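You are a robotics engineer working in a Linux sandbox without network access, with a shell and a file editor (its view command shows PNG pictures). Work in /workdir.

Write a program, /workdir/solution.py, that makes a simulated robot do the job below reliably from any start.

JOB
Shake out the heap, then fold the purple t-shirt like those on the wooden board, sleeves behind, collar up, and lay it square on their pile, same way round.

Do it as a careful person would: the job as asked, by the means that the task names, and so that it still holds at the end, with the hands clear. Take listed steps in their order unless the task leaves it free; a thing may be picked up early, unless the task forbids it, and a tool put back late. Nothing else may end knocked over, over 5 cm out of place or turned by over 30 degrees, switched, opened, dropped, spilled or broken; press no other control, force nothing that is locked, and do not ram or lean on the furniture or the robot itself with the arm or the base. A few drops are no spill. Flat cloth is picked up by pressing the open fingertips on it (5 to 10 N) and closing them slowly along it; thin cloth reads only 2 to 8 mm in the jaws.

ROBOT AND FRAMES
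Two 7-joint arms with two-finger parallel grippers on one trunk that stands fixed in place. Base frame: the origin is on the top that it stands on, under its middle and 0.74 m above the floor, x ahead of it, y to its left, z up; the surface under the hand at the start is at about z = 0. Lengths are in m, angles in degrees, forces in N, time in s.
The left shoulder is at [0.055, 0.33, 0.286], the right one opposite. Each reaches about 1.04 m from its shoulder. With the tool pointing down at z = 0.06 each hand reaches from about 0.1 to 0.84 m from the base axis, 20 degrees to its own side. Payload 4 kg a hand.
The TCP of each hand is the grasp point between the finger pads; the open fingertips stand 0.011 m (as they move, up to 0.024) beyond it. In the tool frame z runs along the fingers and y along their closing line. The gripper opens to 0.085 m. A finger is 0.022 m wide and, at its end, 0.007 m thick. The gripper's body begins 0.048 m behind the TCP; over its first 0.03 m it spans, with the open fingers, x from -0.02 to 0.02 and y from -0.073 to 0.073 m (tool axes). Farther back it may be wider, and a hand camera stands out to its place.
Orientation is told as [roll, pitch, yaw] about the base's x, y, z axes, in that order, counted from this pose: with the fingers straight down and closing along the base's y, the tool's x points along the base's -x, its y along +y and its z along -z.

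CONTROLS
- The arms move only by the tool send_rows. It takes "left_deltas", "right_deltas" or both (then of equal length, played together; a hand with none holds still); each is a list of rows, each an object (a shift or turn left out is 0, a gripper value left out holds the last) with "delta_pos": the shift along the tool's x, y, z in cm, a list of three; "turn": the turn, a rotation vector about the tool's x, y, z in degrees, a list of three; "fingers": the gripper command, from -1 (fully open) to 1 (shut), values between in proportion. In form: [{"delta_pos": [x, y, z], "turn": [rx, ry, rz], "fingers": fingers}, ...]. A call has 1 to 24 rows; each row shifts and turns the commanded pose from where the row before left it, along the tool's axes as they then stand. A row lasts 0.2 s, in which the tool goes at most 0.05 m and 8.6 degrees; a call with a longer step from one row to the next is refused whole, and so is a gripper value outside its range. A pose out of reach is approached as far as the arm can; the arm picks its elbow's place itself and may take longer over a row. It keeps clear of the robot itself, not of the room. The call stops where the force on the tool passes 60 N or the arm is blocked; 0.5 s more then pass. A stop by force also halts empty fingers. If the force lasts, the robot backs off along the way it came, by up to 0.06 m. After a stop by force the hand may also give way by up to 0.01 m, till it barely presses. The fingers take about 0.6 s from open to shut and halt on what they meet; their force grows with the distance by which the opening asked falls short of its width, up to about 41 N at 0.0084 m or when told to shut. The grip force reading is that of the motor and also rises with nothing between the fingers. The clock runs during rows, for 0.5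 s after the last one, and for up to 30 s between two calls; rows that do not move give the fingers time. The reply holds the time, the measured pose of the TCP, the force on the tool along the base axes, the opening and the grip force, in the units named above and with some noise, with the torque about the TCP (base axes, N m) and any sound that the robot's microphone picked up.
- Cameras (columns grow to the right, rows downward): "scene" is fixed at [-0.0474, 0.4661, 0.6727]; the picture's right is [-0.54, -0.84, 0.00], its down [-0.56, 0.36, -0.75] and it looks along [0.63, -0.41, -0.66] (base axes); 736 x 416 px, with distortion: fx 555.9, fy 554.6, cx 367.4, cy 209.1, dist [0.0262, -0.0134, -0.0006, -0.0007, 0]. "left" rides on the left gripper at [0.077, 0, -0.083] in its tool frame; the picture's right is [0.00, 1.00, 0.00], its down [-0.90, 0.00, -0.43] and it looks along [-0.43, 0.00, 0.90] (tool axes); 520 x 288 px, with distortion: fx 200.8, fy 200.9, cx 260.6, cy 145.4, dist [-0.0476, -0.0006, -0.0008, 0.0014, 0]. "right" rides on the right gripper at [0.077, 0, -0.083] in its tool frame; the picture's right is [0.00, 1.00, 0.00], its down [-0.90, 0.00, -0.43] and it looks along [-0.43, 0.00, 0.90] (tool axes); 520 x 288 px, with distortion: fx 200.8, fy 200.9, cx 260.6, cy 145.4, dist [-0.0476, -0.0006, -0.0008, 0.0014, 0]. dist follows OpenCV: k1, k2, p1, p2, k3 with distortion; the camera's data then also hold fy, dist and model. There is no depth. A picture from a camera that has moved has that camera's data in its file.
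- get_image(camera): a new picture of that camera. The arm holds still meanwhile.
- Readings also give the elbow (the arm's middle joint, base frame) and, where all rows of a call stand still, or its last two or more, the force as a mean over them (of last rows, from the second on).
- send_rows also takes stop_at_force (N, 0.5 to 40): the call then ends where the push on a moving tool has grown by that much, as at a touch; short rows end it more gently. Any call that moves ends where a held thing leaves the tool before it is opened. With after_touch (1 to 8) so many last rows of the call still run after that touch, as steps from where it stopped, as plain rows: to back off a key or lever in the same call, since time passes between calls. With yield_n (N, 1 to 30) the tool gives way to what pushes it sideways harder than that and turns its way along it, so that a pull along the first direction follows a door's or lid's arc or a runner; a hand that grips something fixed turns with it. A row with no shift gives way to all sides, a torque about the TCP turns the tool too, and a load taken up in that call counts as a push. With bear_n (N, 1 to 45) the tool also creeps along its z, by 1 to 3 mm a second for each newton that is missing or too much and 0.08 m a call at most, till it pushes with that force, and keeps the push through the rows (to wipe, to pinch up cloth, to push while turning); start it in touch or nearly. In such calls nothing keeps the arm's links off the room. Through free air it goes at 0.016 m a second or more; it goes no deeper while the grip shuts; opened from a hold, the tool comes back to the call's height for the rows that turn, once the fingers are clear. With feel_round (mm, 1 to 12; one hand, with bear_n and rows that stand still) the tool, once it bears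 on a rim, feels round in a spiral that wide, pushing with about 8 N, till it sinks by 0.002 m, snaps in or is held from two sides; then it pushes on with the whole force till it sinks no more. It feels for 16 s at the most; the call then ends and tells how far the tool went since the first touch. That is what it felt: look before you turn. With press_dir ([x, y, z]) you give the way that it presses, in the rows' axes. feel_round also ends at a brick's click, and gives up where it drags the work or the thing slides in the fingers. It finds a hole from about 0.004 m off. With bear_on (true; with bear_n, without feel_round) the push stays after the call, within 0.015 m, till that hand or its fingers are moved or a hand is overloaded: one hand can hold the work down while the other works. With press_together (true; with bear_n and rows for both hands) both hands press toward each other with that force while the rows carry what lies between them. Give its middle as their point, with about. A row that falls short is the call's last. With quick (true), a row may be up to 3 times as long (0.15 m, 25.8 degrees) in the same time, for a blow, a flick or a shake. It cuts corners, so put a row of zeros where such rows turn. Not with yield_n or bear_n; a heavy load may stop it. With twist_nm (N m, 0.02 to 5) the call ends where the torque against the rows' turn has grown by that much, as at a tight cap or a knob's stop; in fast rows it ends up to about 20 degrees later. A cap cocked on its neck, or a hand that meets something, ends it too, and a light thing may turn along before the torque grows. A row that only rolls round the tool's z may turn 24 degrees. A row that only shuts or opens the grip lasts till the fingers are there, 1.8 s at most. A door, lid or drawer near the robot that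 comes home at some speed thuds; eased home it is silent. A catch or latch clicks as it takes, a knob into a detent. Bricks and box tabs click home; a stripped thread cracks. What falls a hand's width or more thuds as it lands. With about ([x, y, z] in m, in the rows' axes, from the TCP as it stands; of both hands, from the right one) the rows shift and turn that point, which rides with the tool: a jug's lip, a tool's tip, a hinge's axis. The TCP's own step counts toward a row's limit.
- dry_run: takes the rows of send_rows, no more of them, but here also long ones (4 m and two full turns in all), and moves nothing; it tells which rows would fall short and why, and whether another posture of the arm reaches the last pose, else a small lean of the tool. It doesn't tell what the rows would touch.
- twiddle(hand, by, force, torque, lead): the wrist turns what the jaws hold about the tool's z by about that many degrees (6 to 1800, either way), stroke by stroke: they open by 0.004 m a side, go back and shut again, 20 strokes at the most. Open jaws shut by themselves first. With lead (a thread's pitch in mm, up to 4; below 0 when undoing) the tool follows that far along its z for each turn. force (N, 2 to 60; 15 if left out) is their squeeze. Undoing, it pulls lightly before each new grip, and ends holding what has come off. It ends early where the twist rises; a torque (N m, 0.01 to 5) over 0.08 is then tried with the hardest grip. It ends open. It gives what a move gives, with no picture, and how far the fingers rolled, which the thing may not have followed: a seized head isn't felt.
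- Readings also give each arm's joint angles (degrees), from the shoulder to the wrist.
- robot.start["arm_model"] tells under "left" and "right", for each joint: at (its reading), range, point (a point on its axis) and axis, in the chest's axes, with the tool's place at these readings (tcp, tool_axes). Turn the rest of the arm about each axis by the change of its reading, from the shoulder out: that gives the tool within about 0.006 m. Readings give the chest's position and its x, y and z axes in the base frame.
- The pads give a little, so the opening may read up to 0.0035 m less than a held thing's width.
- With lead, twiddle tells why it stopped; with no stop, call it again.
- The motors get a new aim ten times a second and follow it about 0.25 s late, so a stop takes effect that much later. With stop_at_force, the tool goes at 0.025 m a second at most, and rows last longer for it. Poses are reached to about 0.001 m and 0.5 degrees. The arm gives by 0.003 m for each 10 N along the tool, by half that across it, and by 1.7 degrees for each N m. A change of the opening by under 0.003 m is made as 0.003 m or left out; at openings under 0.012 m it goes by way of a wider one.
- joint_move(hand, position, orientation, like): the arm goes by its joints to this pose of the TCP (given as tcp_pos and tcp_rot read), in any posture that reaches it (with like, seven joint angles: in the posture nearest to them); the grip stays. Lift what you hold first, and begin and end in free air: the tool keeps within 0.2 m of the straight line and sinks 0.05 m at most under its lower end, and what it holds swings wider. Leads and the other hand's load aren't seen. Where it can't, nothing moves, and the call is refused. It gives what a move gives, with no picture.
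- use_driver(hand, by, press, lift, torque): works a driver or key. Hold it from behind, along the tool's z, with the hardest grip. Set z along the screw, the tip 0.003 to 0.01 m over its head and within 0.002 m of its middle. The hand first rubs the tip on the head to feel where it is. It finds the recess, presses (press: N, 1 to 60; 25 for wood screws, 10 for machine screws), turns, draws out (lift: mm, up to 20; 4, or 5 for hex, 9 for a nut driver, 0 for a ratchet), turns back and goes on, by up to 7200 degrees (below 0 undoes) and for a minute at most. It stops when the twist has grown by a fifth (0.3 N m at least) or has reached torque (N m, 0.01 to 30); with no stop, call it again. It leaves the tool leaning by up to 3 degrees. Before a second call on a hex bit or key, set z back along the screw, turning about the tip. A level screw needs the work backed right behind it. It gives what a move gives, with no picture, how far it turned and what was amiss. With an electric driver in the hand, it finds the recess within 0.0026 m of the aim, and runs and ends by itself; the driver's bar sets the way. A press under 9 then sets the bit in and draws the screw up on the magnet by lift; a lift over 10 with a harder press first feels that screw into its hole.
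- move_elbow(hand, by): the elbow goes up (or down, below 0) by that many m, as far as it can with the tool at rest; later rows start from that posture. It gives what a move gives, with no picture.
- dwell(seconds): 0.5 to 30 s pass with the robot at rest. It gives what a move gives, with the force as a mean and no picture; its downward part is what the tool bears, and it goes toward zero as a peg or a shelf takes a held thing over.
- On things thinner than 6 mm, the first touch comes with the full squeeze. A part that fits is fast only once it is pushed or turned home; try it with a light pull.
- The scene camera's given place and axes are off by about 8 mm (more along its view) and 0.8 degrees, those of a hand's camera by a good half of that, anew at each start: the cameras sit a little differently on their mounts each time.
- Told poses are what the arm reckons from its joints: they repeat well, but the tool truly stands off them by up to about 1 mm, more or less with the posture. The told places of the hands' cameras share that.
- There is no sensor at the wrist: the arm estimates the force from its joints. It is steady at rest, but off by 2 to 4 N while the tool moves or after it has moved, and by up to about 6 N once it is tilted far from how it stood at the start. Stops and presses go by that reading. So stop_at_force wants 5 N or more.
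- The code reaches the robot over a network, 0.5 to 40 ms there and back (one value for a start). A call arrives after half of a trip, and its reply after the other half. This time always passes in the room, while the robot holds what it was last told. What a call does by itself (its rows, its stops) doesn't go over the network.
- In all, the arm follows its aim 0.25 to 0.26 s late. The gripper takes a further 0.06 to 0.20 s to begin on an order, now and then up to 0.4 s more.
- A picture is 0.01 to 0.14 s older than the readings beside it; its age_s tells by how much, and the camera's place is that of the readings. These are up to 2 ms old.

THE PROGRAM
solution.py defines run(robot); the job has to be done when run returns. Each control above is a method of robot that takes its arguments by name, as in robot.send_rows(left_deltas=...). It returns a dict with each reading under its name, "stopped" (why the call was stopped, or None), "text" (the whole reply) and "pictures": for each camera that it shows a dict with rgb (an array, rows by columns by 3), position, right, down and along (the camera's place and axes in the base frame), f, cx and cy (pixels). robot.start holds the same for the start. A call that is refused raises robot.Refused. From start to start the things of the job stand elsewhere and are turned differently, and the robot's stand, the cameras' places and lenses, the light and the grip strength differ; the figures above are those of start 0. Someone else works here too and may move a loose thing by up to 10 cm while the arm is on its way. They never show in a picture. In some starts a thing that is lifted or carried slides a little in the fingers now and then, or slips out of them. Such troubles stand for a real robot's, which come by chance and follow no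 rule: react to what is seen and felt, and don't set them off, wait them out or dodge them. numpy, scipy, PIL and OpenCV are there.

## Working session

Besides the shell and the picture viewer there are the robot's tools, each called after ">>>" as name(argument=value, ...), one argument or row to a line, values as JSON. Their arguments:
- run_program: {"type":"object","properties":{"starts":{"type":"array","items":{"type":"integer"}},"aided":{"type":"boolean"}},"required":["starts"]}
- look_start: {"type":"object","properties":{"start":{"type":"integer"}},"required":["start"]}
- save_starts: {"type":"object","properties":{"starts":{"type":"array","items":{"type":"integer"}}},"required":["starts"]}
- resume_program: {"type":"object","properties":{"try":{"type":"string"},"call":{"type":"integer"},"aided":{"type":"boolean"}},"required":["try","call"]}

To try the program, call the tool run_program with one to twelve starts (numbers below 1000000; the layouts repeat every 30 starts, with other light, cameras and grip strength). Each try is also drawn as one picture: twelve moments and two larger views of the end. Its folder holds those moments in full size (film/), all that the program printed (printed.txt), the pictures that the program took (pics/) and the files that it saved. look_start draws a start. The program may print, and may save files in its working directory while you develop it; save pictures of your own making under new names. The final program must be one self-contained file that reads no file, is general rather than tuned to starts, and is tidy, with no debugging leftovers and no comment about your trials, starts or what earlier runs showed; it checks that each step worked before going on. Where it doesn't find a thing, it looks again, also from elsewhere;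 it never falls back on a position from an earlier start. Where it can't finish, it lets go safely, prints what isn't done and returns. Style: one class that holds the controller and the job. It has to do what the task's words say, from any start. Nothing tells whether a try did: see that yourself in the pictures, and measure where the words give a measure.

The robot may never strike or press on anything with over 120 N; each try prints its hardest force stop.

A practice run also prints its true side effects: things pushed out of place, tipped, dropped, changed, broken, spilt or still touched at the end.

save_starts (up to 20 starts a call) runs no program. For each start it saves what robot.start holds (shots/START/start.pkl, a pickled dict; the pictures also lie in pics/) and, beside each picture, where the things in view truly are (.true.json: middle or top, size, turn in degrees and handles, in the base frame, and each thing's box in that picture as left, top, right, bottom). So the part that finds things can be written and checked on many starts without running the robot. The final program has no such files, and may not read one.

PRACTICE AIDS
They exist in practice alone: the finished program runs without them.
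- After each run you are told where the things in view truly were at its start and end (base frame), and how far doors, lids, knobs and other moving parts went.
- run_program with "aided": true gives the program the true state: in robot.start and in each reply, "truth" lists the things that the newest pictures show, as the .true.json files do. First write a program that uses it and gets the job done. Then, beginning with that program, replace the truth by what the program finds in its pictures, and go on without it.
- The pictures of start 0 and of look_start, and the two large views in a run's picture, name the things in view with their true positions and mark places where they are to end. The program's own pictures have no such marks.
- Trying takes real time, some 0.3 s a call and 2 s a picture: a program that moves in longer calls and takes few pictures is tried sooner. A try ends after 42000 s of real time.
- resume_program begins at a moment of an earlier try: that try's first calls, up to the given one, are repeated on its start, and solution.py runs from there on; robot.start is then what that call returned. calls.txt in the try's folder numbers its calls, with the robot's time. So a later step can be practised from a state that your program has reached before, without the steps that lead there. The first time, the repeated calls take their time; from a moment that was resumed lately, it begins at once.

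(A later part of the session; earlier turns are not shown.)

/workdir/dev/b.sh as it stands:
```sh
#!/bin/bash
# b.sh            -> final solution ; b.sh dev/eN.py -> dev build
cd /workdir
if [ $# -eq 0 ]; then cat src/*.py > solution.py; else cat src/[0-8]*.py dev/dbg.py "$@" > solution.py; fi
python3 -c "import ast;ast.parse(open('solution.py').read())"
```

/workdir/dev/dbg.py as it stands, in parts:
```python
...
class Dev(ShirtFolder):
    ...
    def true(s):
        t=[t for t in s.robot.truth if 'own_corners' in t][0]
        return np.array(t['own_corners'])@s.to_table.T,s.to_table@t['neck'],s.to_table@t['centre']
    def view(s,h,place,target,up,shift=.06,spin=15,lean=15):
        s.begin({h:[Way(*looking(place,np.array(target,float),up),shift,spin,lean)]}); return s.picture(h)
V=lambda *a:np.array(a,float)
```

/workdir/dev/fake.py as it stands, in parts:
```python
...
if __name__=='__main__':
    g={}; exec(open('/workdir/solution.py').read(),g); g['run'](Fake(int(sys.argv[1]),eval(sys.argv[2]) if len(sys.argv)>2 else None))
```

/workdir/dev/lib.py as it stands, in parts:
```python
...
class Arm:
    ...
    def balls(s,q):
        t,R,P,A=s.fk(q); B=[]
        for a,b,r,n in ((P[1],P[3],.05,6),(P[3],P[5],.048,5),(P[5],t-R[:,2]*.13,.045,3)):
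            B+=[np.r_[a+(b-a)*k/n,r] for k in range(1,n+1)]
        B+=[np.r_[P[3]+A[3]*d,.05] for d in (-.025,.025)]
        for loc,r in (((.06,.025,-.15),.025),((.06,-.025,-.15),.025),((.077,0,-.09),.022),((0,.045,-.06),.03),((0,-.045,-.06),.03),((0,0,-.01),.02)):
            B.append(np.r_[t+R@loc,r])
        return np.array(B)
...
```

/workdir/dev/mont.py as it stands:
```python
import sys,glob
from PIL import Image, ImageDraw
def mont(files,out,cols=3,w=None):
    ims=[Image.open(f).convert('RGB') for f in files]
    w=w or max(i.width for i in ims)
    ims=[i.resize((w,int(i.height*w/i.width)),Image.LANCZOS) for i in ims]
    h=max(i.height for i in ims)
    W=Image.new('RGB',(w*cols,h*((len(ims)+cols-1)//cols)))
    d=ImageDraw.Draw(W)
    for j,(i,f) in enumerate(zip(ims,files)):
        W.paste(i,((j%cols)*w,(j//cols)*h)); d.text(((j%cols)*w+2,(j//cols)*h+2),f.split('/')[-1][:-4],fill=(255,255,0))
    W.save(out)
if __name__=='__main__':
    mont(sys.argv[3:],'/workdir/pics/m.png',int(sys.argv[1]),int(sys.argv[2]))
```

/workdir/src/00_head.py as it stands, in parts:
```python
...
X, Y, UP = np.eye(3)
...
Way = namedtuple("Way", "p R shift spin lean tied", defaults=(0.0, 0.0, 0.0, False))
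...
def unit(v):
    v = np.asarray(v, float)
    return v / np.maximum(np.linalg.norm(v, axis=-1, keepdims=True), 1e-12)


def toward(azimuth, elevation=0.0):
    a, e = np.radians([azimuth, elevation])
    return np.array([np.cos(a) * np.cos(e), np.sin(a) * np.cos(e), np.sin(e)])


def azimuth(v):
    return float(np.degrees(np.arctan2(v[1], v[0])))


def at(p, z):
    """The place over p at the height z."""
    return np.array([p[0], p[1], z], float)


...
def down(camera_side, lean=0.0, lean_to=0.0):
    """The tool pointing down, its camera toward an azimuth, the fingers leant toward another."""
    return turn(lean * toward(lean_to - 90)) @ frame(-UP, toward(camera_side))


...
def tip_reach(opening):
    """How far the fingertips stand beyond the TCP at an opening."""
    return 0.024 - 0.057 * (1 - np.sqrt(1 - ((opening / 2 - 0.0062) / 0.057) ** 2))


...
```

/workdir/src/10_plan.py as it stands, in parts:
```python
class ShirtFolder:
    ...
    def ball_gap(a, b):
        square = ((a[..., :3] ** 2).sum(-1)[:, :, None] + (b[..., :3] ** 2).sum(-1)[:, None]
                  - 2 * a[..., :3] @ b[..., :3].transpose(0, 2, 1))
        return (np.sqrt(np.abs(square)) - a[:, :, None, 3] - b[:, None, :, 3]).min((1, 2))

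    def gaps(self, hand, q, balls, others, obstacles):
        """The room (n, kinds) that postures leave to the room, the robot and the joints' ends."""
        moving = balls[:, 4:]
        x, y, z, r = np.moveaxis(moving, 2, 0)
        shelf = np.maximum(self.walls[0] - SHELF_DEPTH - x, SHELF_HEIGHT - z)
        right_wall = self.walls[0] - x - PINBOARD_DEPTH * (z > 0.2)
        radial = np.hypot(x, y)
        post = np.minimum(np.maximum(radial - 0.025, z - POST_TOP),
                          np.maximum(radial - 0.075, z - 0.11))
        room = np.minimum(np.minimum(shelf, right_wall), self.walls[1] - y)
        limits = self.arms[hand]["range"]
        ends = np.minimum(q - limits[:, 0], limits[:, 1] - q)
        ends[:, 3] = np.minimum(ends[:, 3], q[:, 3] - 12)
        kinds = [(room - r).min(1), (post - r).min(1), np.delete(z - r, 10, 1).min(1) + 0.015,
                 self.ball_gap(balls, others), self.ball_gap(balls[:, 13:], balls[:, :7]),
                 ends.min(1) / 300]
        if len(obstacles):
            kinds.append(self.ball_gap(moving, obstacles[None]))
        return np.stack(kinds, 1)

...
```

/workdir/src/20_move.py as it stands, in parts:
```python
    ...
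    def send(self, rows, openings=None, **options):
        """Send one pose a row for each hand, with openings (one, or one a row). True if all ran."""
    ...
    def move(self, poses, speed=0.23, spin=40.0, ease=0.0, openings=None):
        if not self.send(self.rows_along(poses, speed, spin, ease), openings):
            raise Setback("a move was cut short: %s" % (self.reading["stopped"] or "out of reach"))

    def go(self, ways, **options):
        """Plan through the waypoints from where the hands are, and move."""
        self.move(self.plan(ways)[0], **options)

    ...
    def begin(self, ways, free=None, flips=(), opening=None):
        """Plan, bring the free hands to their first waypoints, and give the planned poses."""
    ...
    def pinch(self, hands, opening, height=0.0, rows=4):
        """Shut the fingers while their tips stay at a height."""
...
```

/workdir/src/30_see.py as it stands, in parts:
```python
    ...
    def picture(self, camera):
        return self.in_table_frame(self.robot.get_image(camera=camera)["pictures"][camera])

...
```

>>> run_program(
  starts=[0,2,5,8],
  aided=true,
)

```text
start 0: the program crashed; ended at 9 s after 4 calls; force stops 0; side effects: none; picture: runs/009_start0/film.png
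truly, at the start (base frame, m): daisy t-shirt middle [0.36, 0.194, 0.044], its own corners (two of the hem, then the upper outer ends) [[0.3, 0.12, 0.004], [0.354, 0.215, 0.002], [0.396, 0.046, 0.012], [0.269, 0.186, 0.001]], the middle of its top edge [0.46, 0.251, 0.004], 12% lying open
truly, at the end (base frame, m): daisy t-shirt middle [0.36, 0.194, 0.044], its own corners (two of the hem, then the upper outer ends) [[0.3, 0.12, 0.004], [0.354, 0.215, 0.002], [0.396, 0.046, 0.012], [0.269, 0.186, 0.001]], the middle of its top edge [0.46, 0.251, 0.004], 12% lying open
walls [0.502 0.584] 43.99999999999999
  plan gap 0.038 in 0.0s
#1 t3.1 rt3 join r[0.331 0.08  0.426] q[35, -18, 11, 102, -9, 78, 102] Fz0.0 w0.0851  
#2 t6.2 rt4 join r[ 0.32  -0.126  0.404] q[12, -49, 39, 121, -16, 93, 55] Fz1.1 w0.0851  
#3 t8.7 rt6 join r[ 0.303 -0.214  0.423] q[-1, -71, 58, 119, -16, 99, 19] Fz-0.4 w0.0851  
Traceback (most recent call last):
  File "solution.py", line 408, in set_joints
    self.reading = self.robot.joint_move(hand=hand, position=(self.to_table.T @ tcp).tolist(),
                   ~~~~~~~~~~~~~~~~~~~~~^^^^^^^^^^^^^^^^^^^^^^^^^^^^^^^^^^^^^^^^^^^^^^^^^^^^^^
  File "solution.py", line 509, in f
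    L=getattr(s.r,name)(**kw); s.n+=1; j=s.job; T=j.to_table if j else np.eye(3)
Refused: it found no way there; nothing moved

During handling of the above exception, another exception occurred:

Traceback (most recent call last):
  File "solution.py", line 540, in run
    c.view('right',V(.3,-.38,.35),V(.15,.25,.42),X,shift=.1)
    ~~~~~~^^^^^^^^^^^^^^^^^^^^^^^^^^^^^^^^^^^^^^^^^^^^^^^^^^
  File "solution.py", line 534, in view
    s.begin({h:[Way(*looking(place,np.array(target,float),up),shift,spin,lean)]}); return s.picture(h)
    ~~~~~~~^^^^^^^^^^^^^^^^^^^^^^^^^^^^^^^^^^^^^^^^^^^^^^^^^^^^^^^^^^^^^^^^^^^^^^
  File "solution.py", line 452, in begin
    self.travel(hand, postures[hand], poses[hand][0], opening)
    ~~~~~~~~~~~^^^^^^^^^^^^^^^^^^^^^^^^^^^^^^^^^^^^^^^^^^^^^^^
  File "solution.py", line 437, in travel
    self.set_joints(hand, q)
    ~~~~~~~~~~~~~~~^^^^^^^^^
  File "solution.py", line 411, in set_joints
    raise Setback("a posture was refused: %s" % refusal)
<run_path>.Setback: a posture was refused: it found no way there; nothing moved

start 2: the program ran to its end; ended at 33 s after 16 calls; force stops 0; side effects: daisy tee is still touched; picture: runs/009_start2/film.png
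truly, at the start (base frame, m): daisy t-shirt middle [0.286, 0.045, 0.044], its own corners (two of the hem, then the upper outer ends) [[0.222, -0.025, 0.004], [0.28, 0.066, 0.002], [0.313, -0.104, 0.012], [0.195, 0.043, 0.001]], the middle of its top edge [0.389, 0.096, 0.004], 12% lying open
truly, at the end (base frame, m): daisy t-shirt middle [0.281, -0.003, 0.542], its own corners (two of the hem, then the upper outer ends) [[0.249, 0.028, 0.182], [0.288, -0.071, 0.407], [0.271, 0.007, 0.987], [0.266, -0.078, 0.276]], the middle of its top edge [0.208, 0.053, 0.614], 7% lying open
walls [0.54  0.432] 45.00000000000001
  plan gap 0.023 in 0.0s
#1 t3.5 rt3 send r[ 0.205 -0.275  0.369] q[64, -64, -107, 113, 19, 110, 148] Fz0.7 w0.0852  
#2 t5.3 rt4 join r[ 0.204 -0.275  0.369] q[55, -52, -127, 113, 19, 116, 128] Fz0.7 w0.0852  
#3 t6.0 rt4 send r[ 0.204 -0.275  0.369] q[55, -51, -127, 112, 18, 116, 127] Fz-0.3 w0.0852  
#4 pic right own [[0.175, 0.139, 0.004], [0.151, 0.245, 0.002], [0.295, 0.148, 0.012], [0.107, 0.168, 0.001]] neck [0.207 0.343 0.004] open 0.12
  plan gap 0.045 in 0.1s
#5 t9.7 rt7 send l[0.283 0.157 0.2  ] q[77, 31, 28, 88, -16, 65, 34] Fz0.6 w0.0603  
#6 t13.7 rt10 join l[0.282 0.156 0.2  ] q[41, 33, -30, 86, 17, 65, 6] Fz0.3 w0.0603  
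#7 t14.4 rt10 send l[0.283 0.157 0.2  ] q[40, 33, -30, 87, 17, 65, 6] Fz0.7 w0.0603  
#8 t15.7 rt15 send l[0.284 0.156 0.023] q[46, 48, -22, 97, 26, 40, -1] Fz4.7 w0.0612  
#9 t22.2 rt98 send l[0.284 0.156 0.029] q[46, 47, -22, 97, 26, 40, -1] Fz7.2 w0.0051  
#10 t27.3 rt148 send l[0.167 0.198 0.969] q[28, -18, -22, 51, 6, 51, -10] Fz1.6 w0.0039  
#11 pic right own [[0.158, 0.25, 0.189], [0.223, 0.139, 0.409], [0.187, 0.197, 0.988], [0.209, 0.117, 0.281]] neck [0.102 0.201 0.618] open 0.08
#12 pic scene own [[0.159, 0.25, 0.188], [0.222, 0.139, 0.408], [0.187, 0.197, 0.988], [0.208, 0.117, 0.28]] neck [0.103 0.203 0.618] open 0.07
#13 t32.4 rt197 send l[0.167 0.199 0.969] q[28, -18, -21, 52, 5, 50, -9] Fz0.5 w0.0039  
#14 pic right own [[0.156, 0.196, 0.182], [0.254, 0.153, 0.407], [0.187, 0.197, 0.987], [0.242, 0.133, 0.276]] neck [0.109 0.185 0.614] open 0.07
#15 pic scene own [[0.156, 0.196, 0.182], [0.254, 0.153, 0.407], [0.187, 0.197, 0.987], [0.243, 0.133, 0.276]] neck [0.11  0.185 0.614] open 0.07
#16 pic left own [[0.156, 0.196, 0.182], [0.254, 0.153, 0.407], [0.187, 0.197, 0.987], [0.243, 0.133, 0.276]] neck [0.11  0.185 0.614] open 0.07

start 5: the program ran to its end; ended at 37 s after 19 calls; force stops 0; side effects: daisy tee is still touched; picture: runs/009_start5/film.png
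truly, at the start (base frame, m): daisy t-shirt middle [0.408, 0.201, 0.044], its own corners (two of the hem, then the upper outer ends) [[0.338, 0.138, 0.004], [0.405, 0.223, 0.002], [0.422, 0.05, 0.012], [0.317, 0.207, 0.001]], the middle of its top edge [0.516, 0.242, 0.004], 12% lying open
truly, at the end (base frame, m): daisy t-shirt middle [0.291, 0.004, 0.561], its own corners (two of the hem, then the upper outer ends) [[0.327, 0.058, 0.196], [0.284, -0.06, 0.42], [0.269, 0.013, 0.991], [0.326, -0.054, 0.301]], the middle of its top edge [0.205, 0.001, 0.641], 7% lying open
walls [0.544 0.634] 45.00000000000001
  plan gap 0.030 in 0.0s
#1 t4.4 rt4 send r[ 0.183 -0.277  0.336] q[58, -60, -114, 110, 14, 109, 146] Fz2.5 w0.0853  
#2 t5.7 rt4 join r[ 0.183 -0.277  0.337] q[61, -68, -104, 110, 13, 107, 157] Fz0.8 w0.0853  
#3 t6.4 rt5 send r[ 0.183 -0.277  0.337] q[61, -68, -104, 110, 13, 107, 157] Fz0.9 w0.0853  
#4 pic right own [[0.141, 0.337, 0.004], [0.129, 0.444, 0.002], [0.263, 0.334, 0.012], [0.078, 0.371, 0.001]] neck [0.194 0.536 0.004] open 0.12
  plan gap 0.045 in 0.1s
#5 t10.1 rt8 join l[0.028 0.489 0.287] q[-18, 14, -20, 97, 1, 85, -92] Fz-2.9 w0.0853  
#6 t12.4 rt9 join l[0.094 0.429 0.275] q[-8, 20, -28, 94, 2, 86, -62] Fz-1.1 w0.0853  
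#7 t14.7 rt11 join l[0.143 0.349 0.265] q[4, 25, -31, 91, 2, 86, -31] Fz-1.3 w0.0853  
#8 t17.2 rt13 join l[0.197 0.348 0.227] q[15, 25, -23, 93, 5, 73, 5] Fz-1.5 w0.0853  
#9 t19.7 rt14 join l[0.252 0.344 0.2  ] q[25, 26, -17, 94, 9, 61, 41] Fz0.3 w0.0853  
#10 t20.9 rt15 send l[0.251 0.343 0.2  ] q[24, 26, -17, 94, 8, 61, 41] Fz0.0 w0.0605  
#11 t22.3 rt19 send l[0.253 0.342 0.023] q[28, 43, -12, 105, 14, 34, 35] Fz3.3 w0.0608  
#12 t24.8 rt51 send l[0.253 0.342 0.028] q[28, 42, -12, 105, 14, 34, 35] Fz3.8 w0.0031  
#13 t30.7 rt115 send l[0.169 0.201 0.971] q[39, -16, -20, 51, 17, 52, -16] Fz-3.3 w0.0031  
#14 pic right own [[0.183, 0.269, 0.2], [0.249, 0.158, 0.421], [0.18, 0.2, 0.991], [0.274, 0.192, 0.303]] neck [0.148 0.141 0.642] open 0.06
#15 pic scene own [[0.182, 0.27, 0.2], [0.249, 0.16, 0.421], [0.18, 0.2, 0.991], [0.274, 0.194, 0.303]] neck [0.148 0.14  0.642] open 0.06
#16 t36.6 rt175 send l[0.169 0.201 0.971] q[40, -16, -19, 51, 18, 52, -17] Fz-2.8 w0.0031  
#17 pic right own [[0.191, 0.273, 0.195], [0.244, 0.159, 0.42], [0.181, 0.199, 0.991], [0.27, 0.192, 0.301]] neck [0.145 0.145 0.641] open 0.07
#18 pic scene own [[0.191, 0.273, 0.195], [0.244, 0.159, 0.42], [0.181, 0.199, 0.991], [0.269, 0.192, 0.301]] neck [0.145 0.145 0.641] open 0.07
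#19 pic left own [[0.19, 0.272, 0.196], [0.243, 0.158, 0.42], [0.181, 0.199, 0.991], [0.269, 0.192, 0.301]] neck [0.144 0.146 0.641] open 0.07

start 8: the program crashed; ended at 9 s after 4 calls; force stops 0; side effects: none; picture: runs/009_start8/film.png
truly, at the start (base frame, m): daisy t-shirt middle [0.251, 0.144, 0.044], its own corners (two of the hem, then the upper outer ends) [[0.173, 0.09, 0.004], [0.251, 0.165, 0.002], [0.244, -0.008, 0.012], [0.162, 0.162, 0.001]], the middle of its top edge [0.363, 0.17, 0.004], 12% lying open
truly, at the end (base frame, m): daisy t-shirt middle [0.251, 0.144, 0.044], its own corners (two of the hem, then the upper outer ends) [[0.173, 0.09, 0.004], [0.251, 0.165, 0.002], [0.244, -0.008, 0.012], [0.162, 0.162, 0.001]], the middle of its top edge [0.363, 0.17, 0.004], 12% lying open
walls [0.494 0.48 ] 45.00000000000001
  plan gap 0.039 in 0.0s
#1 t3.1 rt2 join r[0.325 0.078 0.465] q[36, -18, 10, 96, -9, 85, 101] Fz-1.0 w0.0852  
#2 t6.2 rt4 join r[ 0.32  -0.133  0.422] q[12, -50, 38, 117, -16, 97, 54] Fz0.0 w0.0852  
#3 t8.8 rt6 join r[ 0.301 -0.221  0.43 ] q[-2, -72, 57, 116, -16, 101, 18] Fz1.5 w0.0852  
Traceback (most recent call last):
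  File "solution.py", line 408, in set_joints
    self.reading = self.robot.joint_move(hand=hand, position=(self.to_table.T @ tcp).tolist(),
                   ~~~~~~~~~~~~~~~~~~~~~^^^^^^^^^^^^^^^^^^^^^^^^^^^^^^^^^^^^^^^^^^^^^^^^^^^^^^
  File "solution.py", line 509, in f
    L=getattr(s.r,name)(**kw); s.n+=1; j=s.job; T=j.to_table if j else np.eye(3)
Refused: it found no way there; nothing moved

During handling of the above exception, another exception occurred:

Traceback (most recent call last):
  File "solution.py", line 540, in run
    c.view('right',V(.3,-.38,.35),V(.15,.25,.42),X,shift=.1)
    ~~~~~~^^^^^^^^^^^^^^^^^^^^^^^^^^^^^^^^^^^^^^^^^^^^^^^^^^
  File "solution.py", line 534, in view
    s.begin({h:[Way(*looking(place,np.array(target,float),up),shift,spin,lean)]}); return s.picture(h)
    ~~~~~~~^^^^^^^^^^^^^^^^^^^^^^^^^^^^^^^^^^^^^^^^^^^^^^^^^^^^^^^^^^^^^^^^^^^^^^
  File "solution.py", line 452, in begin
    self.travel(hand, postures[hand], poses[hand][0], opening)
    ~~~~~~~~~~~^^^^^^^^^^^^^^^^^^^^^^^^^^^^^^^^^^^^^^^^^^^^^^^
  File "solution.py", line 437, in travel
    self.set_joints(hand, q)
    ~~~~~~~~~~~~~~~^^^^^^^^^
  File "solution.py", line 411, in set_joints
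    raise Setback("a posture was refused: %s" % refusal)
<run_path>.Setback: a posture was refused: it found no way there; nothing moved
```

```bash
cd /workdir; cat runs/009_start0/printed.txt | cut -c1-220; for s in 2 5 8; do grep -v pic runs/009_start$s/printed.txt | tail -1 | cut -c1-200; done; python3 dev/mont.py 4 390 $(for s in 0 2 5 8; do ls runs/009_start$s/pics/*right.png | tail -2; ls runs/009_start$s/pics/*scene.png | tail -1;  ls runs/009_start$s/pics/*left.png | tail -1; done)
```

```text
walls [0.502 0.584] 43.99999999999999
  plan gap 0.038 in 0.0s
#1 t3.1 rt3 join r[0.331 0.08  0.426] q[35, -18, 11, 102, -9, 78, 102] Fz0.0 w0.0851  
#2 t6.2 rt4 join r[ 0.32  -0.126  0.404] q[12, -49, 39, 121, -16, 93, 55] Fz1.1 w0.0851  
#3 t8.7 rt6 join r[ 0.303 -0.214  0.423] q[-1, -71, 58, 119, -16, 99, 19] Fz-0.4 w0.0851  
Traceback (most recent call last):
  File "solution.py", line 408, in set_joints
    self.reading = self.robot.joint_move(hand=hand, position=(self.to_table.T @ tcp).tolist(),
                   ~~~~~~~~~~~~~~~~~~~~~^^^^^^^^^^^^^^^^^^^^^^^^^^^^^^^^^^^^^^^^^^^^^^^^^^^^^^
  File "solution.py", line 509, in f
    L=getattr(s.r,name)(**kw); s.n+=1; j=s.job; T=j.to_table if j else np.eye(3)
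Refused: it found no way there; nothing moved

During handling of the above exception, another exception occurred:

Traceback (most recent call last):
  File "solution.py", line 540, in run
    c.view('right',V(.3,-.38,.35),V(.15,.25,.42),X,shift=.1)
    ~~~~~~^^^^^^^^^^^^^^^^^^^^^^^^^^^^^^^^^^^^^^^^^^^^^^^^^^
  File "solution.py", line 534, in view
    s.begin({h:[Way(*looking(place,np.array(target,float),up),shift,spin,lean)]}); return s.picture(h)
    ~~~~~~~^^^^^^^^^^^^^^^^^^^^^^^^^^^^^^^^^^^^^^^^^^^^^^^^^^^^^^^^^^^^^^^^^^^^^^
  File "solution.py", line 452, in begin
    self.travel(hand, postures[hand], poses[hand][0], opening)
    ~~~~~~~~~~~^^^^^^^^^^^^^^^^^^^^^^^^^^^^^^^^^^^^^^^^^^^^^^^
  File "solution.py", line 437, in travel
    self.set_joints(hand, q)
    ~~~~~~~~~~~~~~~^^^^^^^^^
  File "solution.py", line 411, in set_joints
    raise Setback("a posture was refused: %s" % refusal)
<run_path>.Setback: a posture was refused: it found no way there; nothing moved
#13 t32.4 rt197 send l[0.167 0.199 0.969] q[28, -18, -21, 52, 5, 50, -9] Fz0.5 w0.0039  
#16 t36.6 rt175 send l[0.169 0.201 0.971] q[40, -16, -19, 51, 18, 52, -17] Fz-2.8 w0.0031  
<run_path>.Setback: a posture was refused: it found no way there; nothing moved
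```

View /workdir/pics/m.png

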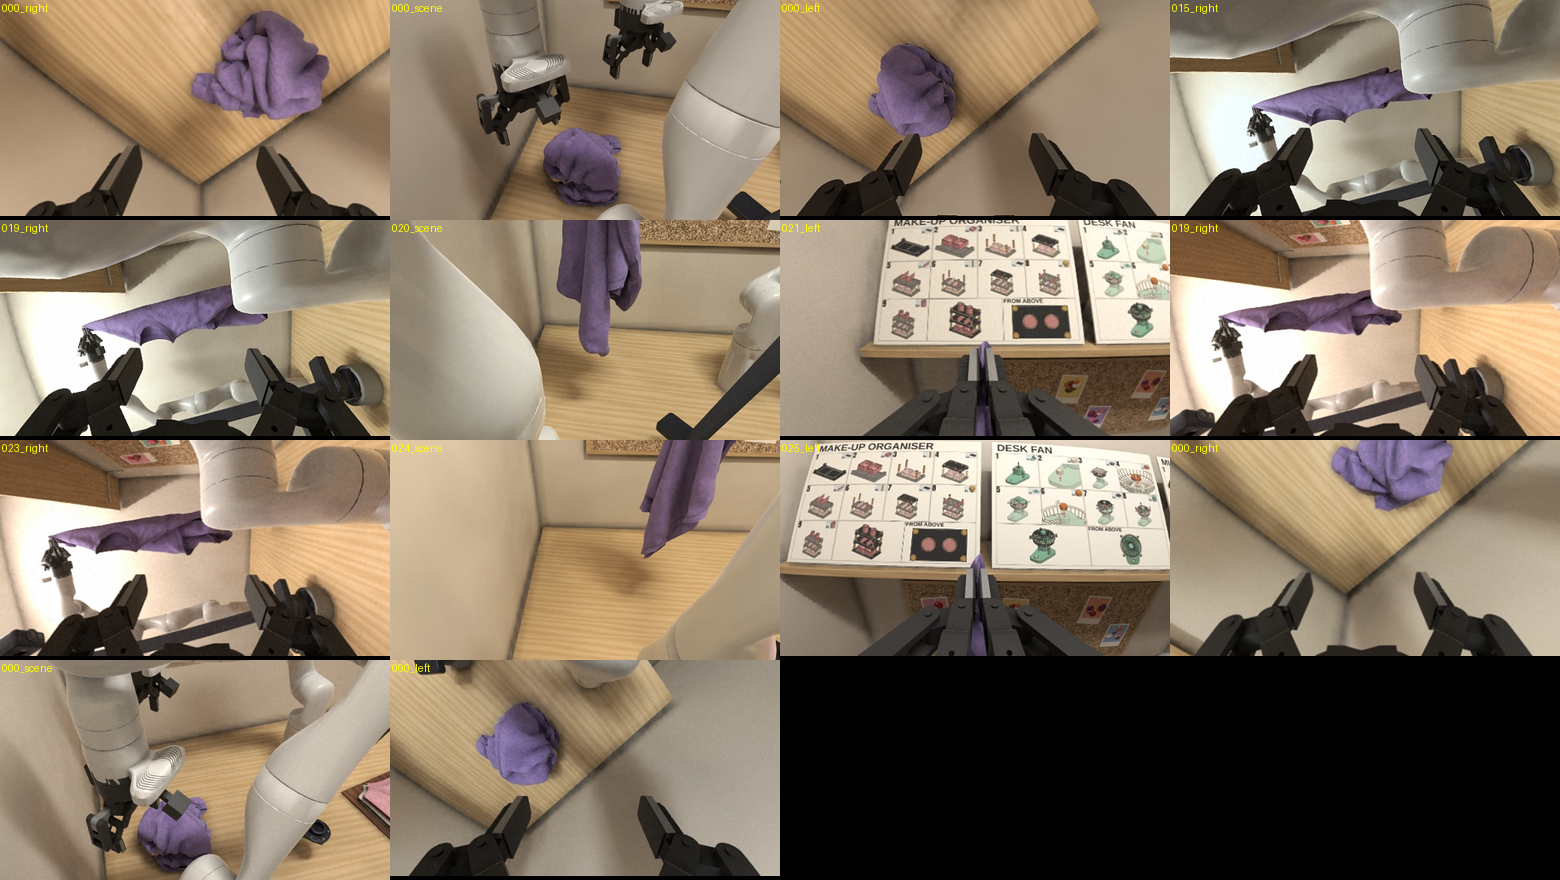

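```bash
cd /workdir
python3 - <<'EOF'
s=open('src/10_plan.py').read()
s=s.replace("self.ball_gap(balls[:, 13:], balls[:, :7]),","self.ball_gap(balls[:, 13:], balls[:, :7]) - 0.02,")
open('src/10_plan.py','w').write(s)
s=open('dev/dbg.py').read()
s+='''
import sys as _sys, traceback as _tb, os as _os
def run(robot):
    if not _os.environ.get('FAKE'): _sys.stdout=open('log.txt','w',buffering=1)
    try: exp(robot)
    except Exception as e:
        print(''.join(_tb.format_exception(e)[-4:])); _sys.__stdout__.write('ERR %r\\n'%e)
_LAY={0.311:0,0.3567:1,0.2557:2,0.2924:3,0.2492:4,0.3289:5,0.4042:6,0.307:7,0.2041:8,0.2354:9,0.2643:10,0.2322:11,0.3621:12,0.2457:13,0.2537:14,0.2822:15,0.2154:16,0.2437:17,0.3123:18,0.2339:19}
def layout(robot): return _LAY[min(_LAY,key=lambda k:abs(k-robot.start['left_tcp_pos'][0]))]
'''
open('dev/dbg.py','w').write(s)
f=open('dev/fake.py').read().replace("    g={}; exec","    import os; os.environ['FAKE']='1'\n    g={}; exec")
open('dev/fake.py','w').write(f)
EOF
cat > dev/e5.py <<'EOF'
FAKE=bool(_os.environ.get('FAKE'))
def pick(c,h,g,side,w=.05,z=.002,then=(),spin=20,lean=15,over=.13):
    P=c.begin({h:[Way(at(g,over),down(side),0,spin,lean),Way(at(g,z+.001+tip_reach(w)),down(side),tied=True),Way(at(g,over),down(side),tied=True),*then]},opening=w,flips=(h,))[h]
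    c.picture(h)
    p,R=P[1]; c.move({h:[(at(g,z+.001)-R[:,2]*tip_reach(w),R)]})
    c.pinch([h],w,z,rows=2)
    return P[2:]
def lift_heap(c):
    own,neck,mid=c.true()
    s=own[2]; d=unit(at(s-mid,0)); g=s-d*.015; a=azimuth(d)
    c.begin({'right':[Way(V(.38,-.03,.33),down(20),.04,30,15)]})
    P=c.begin({'left':[Way(at(g,.2),down(a),0,15,10),Way(at(g,.003+tip_reach(.06)),down(a),tied=True),Way(V(.2,.2,.4),down(0),.05,20,20),Way(V(.17,.2,.7),down(0,60,0),.04,20,20),Way(V(.2,.17,.88),down(0,95,0),.01,20,15)]},opening=.06)['left']
    c.move({'left':P[1:2]})
    c.pinch(['left'],.06,.002,rows=2)
    c.move({'left':P[2:]},ease=.4)
def exp(robot):
    c=Dev(robot); L=layout(robot)
    lift_heap(c)
    c.picture('scene')
    c.go({'left':[Way(V(.22,.15,.8),down(0,85,0),0,15,15),Way(V(.14,.24,.65),down(0,60,0),0,20,25),Way(V(.03,.32,.5),down(0,30,0),.01,30,25)]},ease=.4)
    c.obstacles=np.array([[.03,.32,.4,.05],[.05,.3,.25,.08],[.08,.28,.1,.08]])
    c.view('right',V(.3,.1,.3),V(.17,.2,0),V(-1,1,0),shift=.03)
    own,neck,mid=c.true(); c.obstacles=c.obstacles[:2]
    k=3 if L in (5,10,0) else 0
    g=V(.2,.15,0) if FAKE else own[k]
    d=unit(at(V(.08,.28,0)-g,0)); g=g+d*.015
    P=pick(c,'right',g,azimuth(-d),z=max(.002,g[2]-.01)); c.move({'right':P})
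    c.obstacles=c.obstacles[:0]
    if k==3:
        W=lambda s,x,z,l:Way(toward(45)*x+toward(135)*s*.3+UP*z,down(45+s*45,l,45+s*45),.01,40,25)
        c.go({'left':[Way(V(.05,.3,.6),down(0,50,0),.05,40,25),W(1,.25,.72,70)],'right':[Way(V(.3,.1,.45),c.aim['right'][1],.05,40,25),W(-1,.25,.72,70)]},ease=.4)
        c.picture('scene'); c.picture('left'); c.picture('right')
    else:
        c.send({'left':[c.aim['left']]*2},{'left':.06}); c.holding.discard('left')
        c.begin({'left':[Way(V(-.1,.3,.55),down(0,30,0),.05,40,25)]})
        c.go({'right':[Way(V(.22,.15,.45),down(90),.03,90,25),Way(V(.17,.2,.7),down(100,60,100),.03,40,25),Way(V(.15,.22,.88),down(110,95,110),.02,40,20)]},ease=.4)
        c.picture('scene')
        c.obstacles=np.array([[.15,.22,z,.09] for z in (.2,.35,.5,.65)])
        c.view('left',V(-.25,.1,.45),V(.15,.22,.45),Y)
EOF
dev/b.sh dev/e5.py; for i in 0 5 10 7 15 18; do echo $i $(python3 dev/fake.py $i | grep 'plan\|ERR\|join\|reach' | cut -c1-18 | sed 's/.*join.*/J/; s/plan gap//; s/in.*//'); done
```

```text
0 0.029 i J 0.025 i J 0.028 i 0.020 i J J J 0.027 i J -0.017 File "<str File "<str ERR Setback('there
5 0.045 i J 0.027 i J J J 0.033 i 0.020 i J J J 0.028 i J -0.021 File "<str File "<str ERR Setback('there
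10 0.045 i J 0.044 i J 0.038 i 0.023 i J J J 0.033 i J J -0.217 File "<str File "<str ERR Setback('there
7 0.027 i J 0.024 i J 0.026 i 0.021 i J J J J 0.028 i 0.040 i J 0.020 i 0.032 i J J J
15 0.045 i J 0.031 i J 0.030 i 0.022 i J J J 0.030 i J 0.031 i J J 0.041 i 0.026 i J J J J
18 0.027 i J 0.028 i J 0.033 i 0.021 i J J J J 0.026 i J J 0.039 i J 0.028 i 0.020 i J J J J
```

```bash
cd /workdir && ls -la . src dev && wc -l src/* dev/*.py
```

```text
.:
total 68
drwxr-xr-x  8 agent agent  4096 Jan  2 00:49 .
drwxr-xr-x 22 root  root   4096 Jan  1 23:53 ..
drwxr-xr-x  2 agent agent  4096 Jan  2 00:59 dev
drwxr-xr-x  2 agent agent  4096 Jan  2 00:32 pics
drwxr-xr-x 24 agent agent  4096 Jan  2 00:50 runs
drwxr-xr-x 22 agent agent  4096 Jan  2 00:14 shots
-rw-r--r--  1 agent agent 32316 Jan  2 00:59 solution.py
drwxr-xr-x  2 agent agent  4096 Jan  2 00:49 src
drwxr-xr-x  3 agent agent  4096 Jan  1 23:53 start0

dev:
total 84
drwxr-xr-x 2 agent agent 4096 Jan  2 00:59 .
drwxr-xr-x 8 agent agent 4096 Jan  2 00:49 ..
-rwxr-xr-x 1 agent agent  259 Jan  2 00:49 b.sh
-rw-r--r-- 1 agent agent 4509 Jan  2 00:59 dbg.py
-rw-r--r-- 1 agent agent  623 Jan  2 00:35 e1.py
-rw-r--r-- 1 agent agent  639 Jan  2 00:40 e2.py
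-rw-r--r-- 1 agent agent  288 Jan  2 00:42 e3.py
-rw-r--r-- 1 agent agent  788 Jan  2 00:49 e4.py
-rw-r--r-- 1 agent agent 2411 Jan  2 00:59 e5.py
-rw-r--r-- 1 agent agent 2082 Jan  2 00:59 fake.py
-rw-r--r-- 1 agent agent 1881 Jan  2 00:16 geo.py
-rw-r--r-- 1 agent agent 1979 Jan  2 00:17 kin.py
-rw-r--r-- 1 agent agent 8682 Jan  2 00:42 lib.py
-rwxr-xr-x 1 agent agent  122 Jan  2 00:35 mk.sh
-rw-r--r-- 1 agent agent  654 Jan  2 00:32 mont.py
-rw-r--r-- 1 agent agent 1354 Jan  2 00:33 t1.py
-rw-r--r-- 1 agent agent  449 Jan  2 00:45 t2.py
-rw-r--r-- 1 agent agent 2632 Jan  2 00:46 vis.py

src:
total 40
drwxr-xr-x 2 agent agent  4096 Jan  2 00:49 .
drwxr-xr-x 8 agent agent  4096 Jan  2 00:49 ..
-rw-r--r-- 1 agent agent  5365 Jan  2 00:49 00_head.py
-rw-r--r-- 1 agent agent 11864 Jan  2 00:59 10_plan.py
-rw-r--r-- 1 agent agent  6494 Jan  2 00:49 20_move.py
-rw-r--r-- 1 agent agent  1673 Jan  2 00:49 30_see.py
  132 src/00_head.py
  213 src/10_plan.py
  121 src/20_move.py
   30 src/30_see.py
   48 dev/dbg.py
   15 dev/e1.py
   17 dev/e2.py
    5 dev/e3.py
   14 dev/e4.py
   39 dev/e5.py
   37 dev/fake.py
   35 dev/geo.py
   42 dev/kin.py
  144 dev/lib.py
   14 dev/mont.py
   17 dev/t1.py
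    7 dev/t2.py
   50 dev/vis.py
  980 total
```

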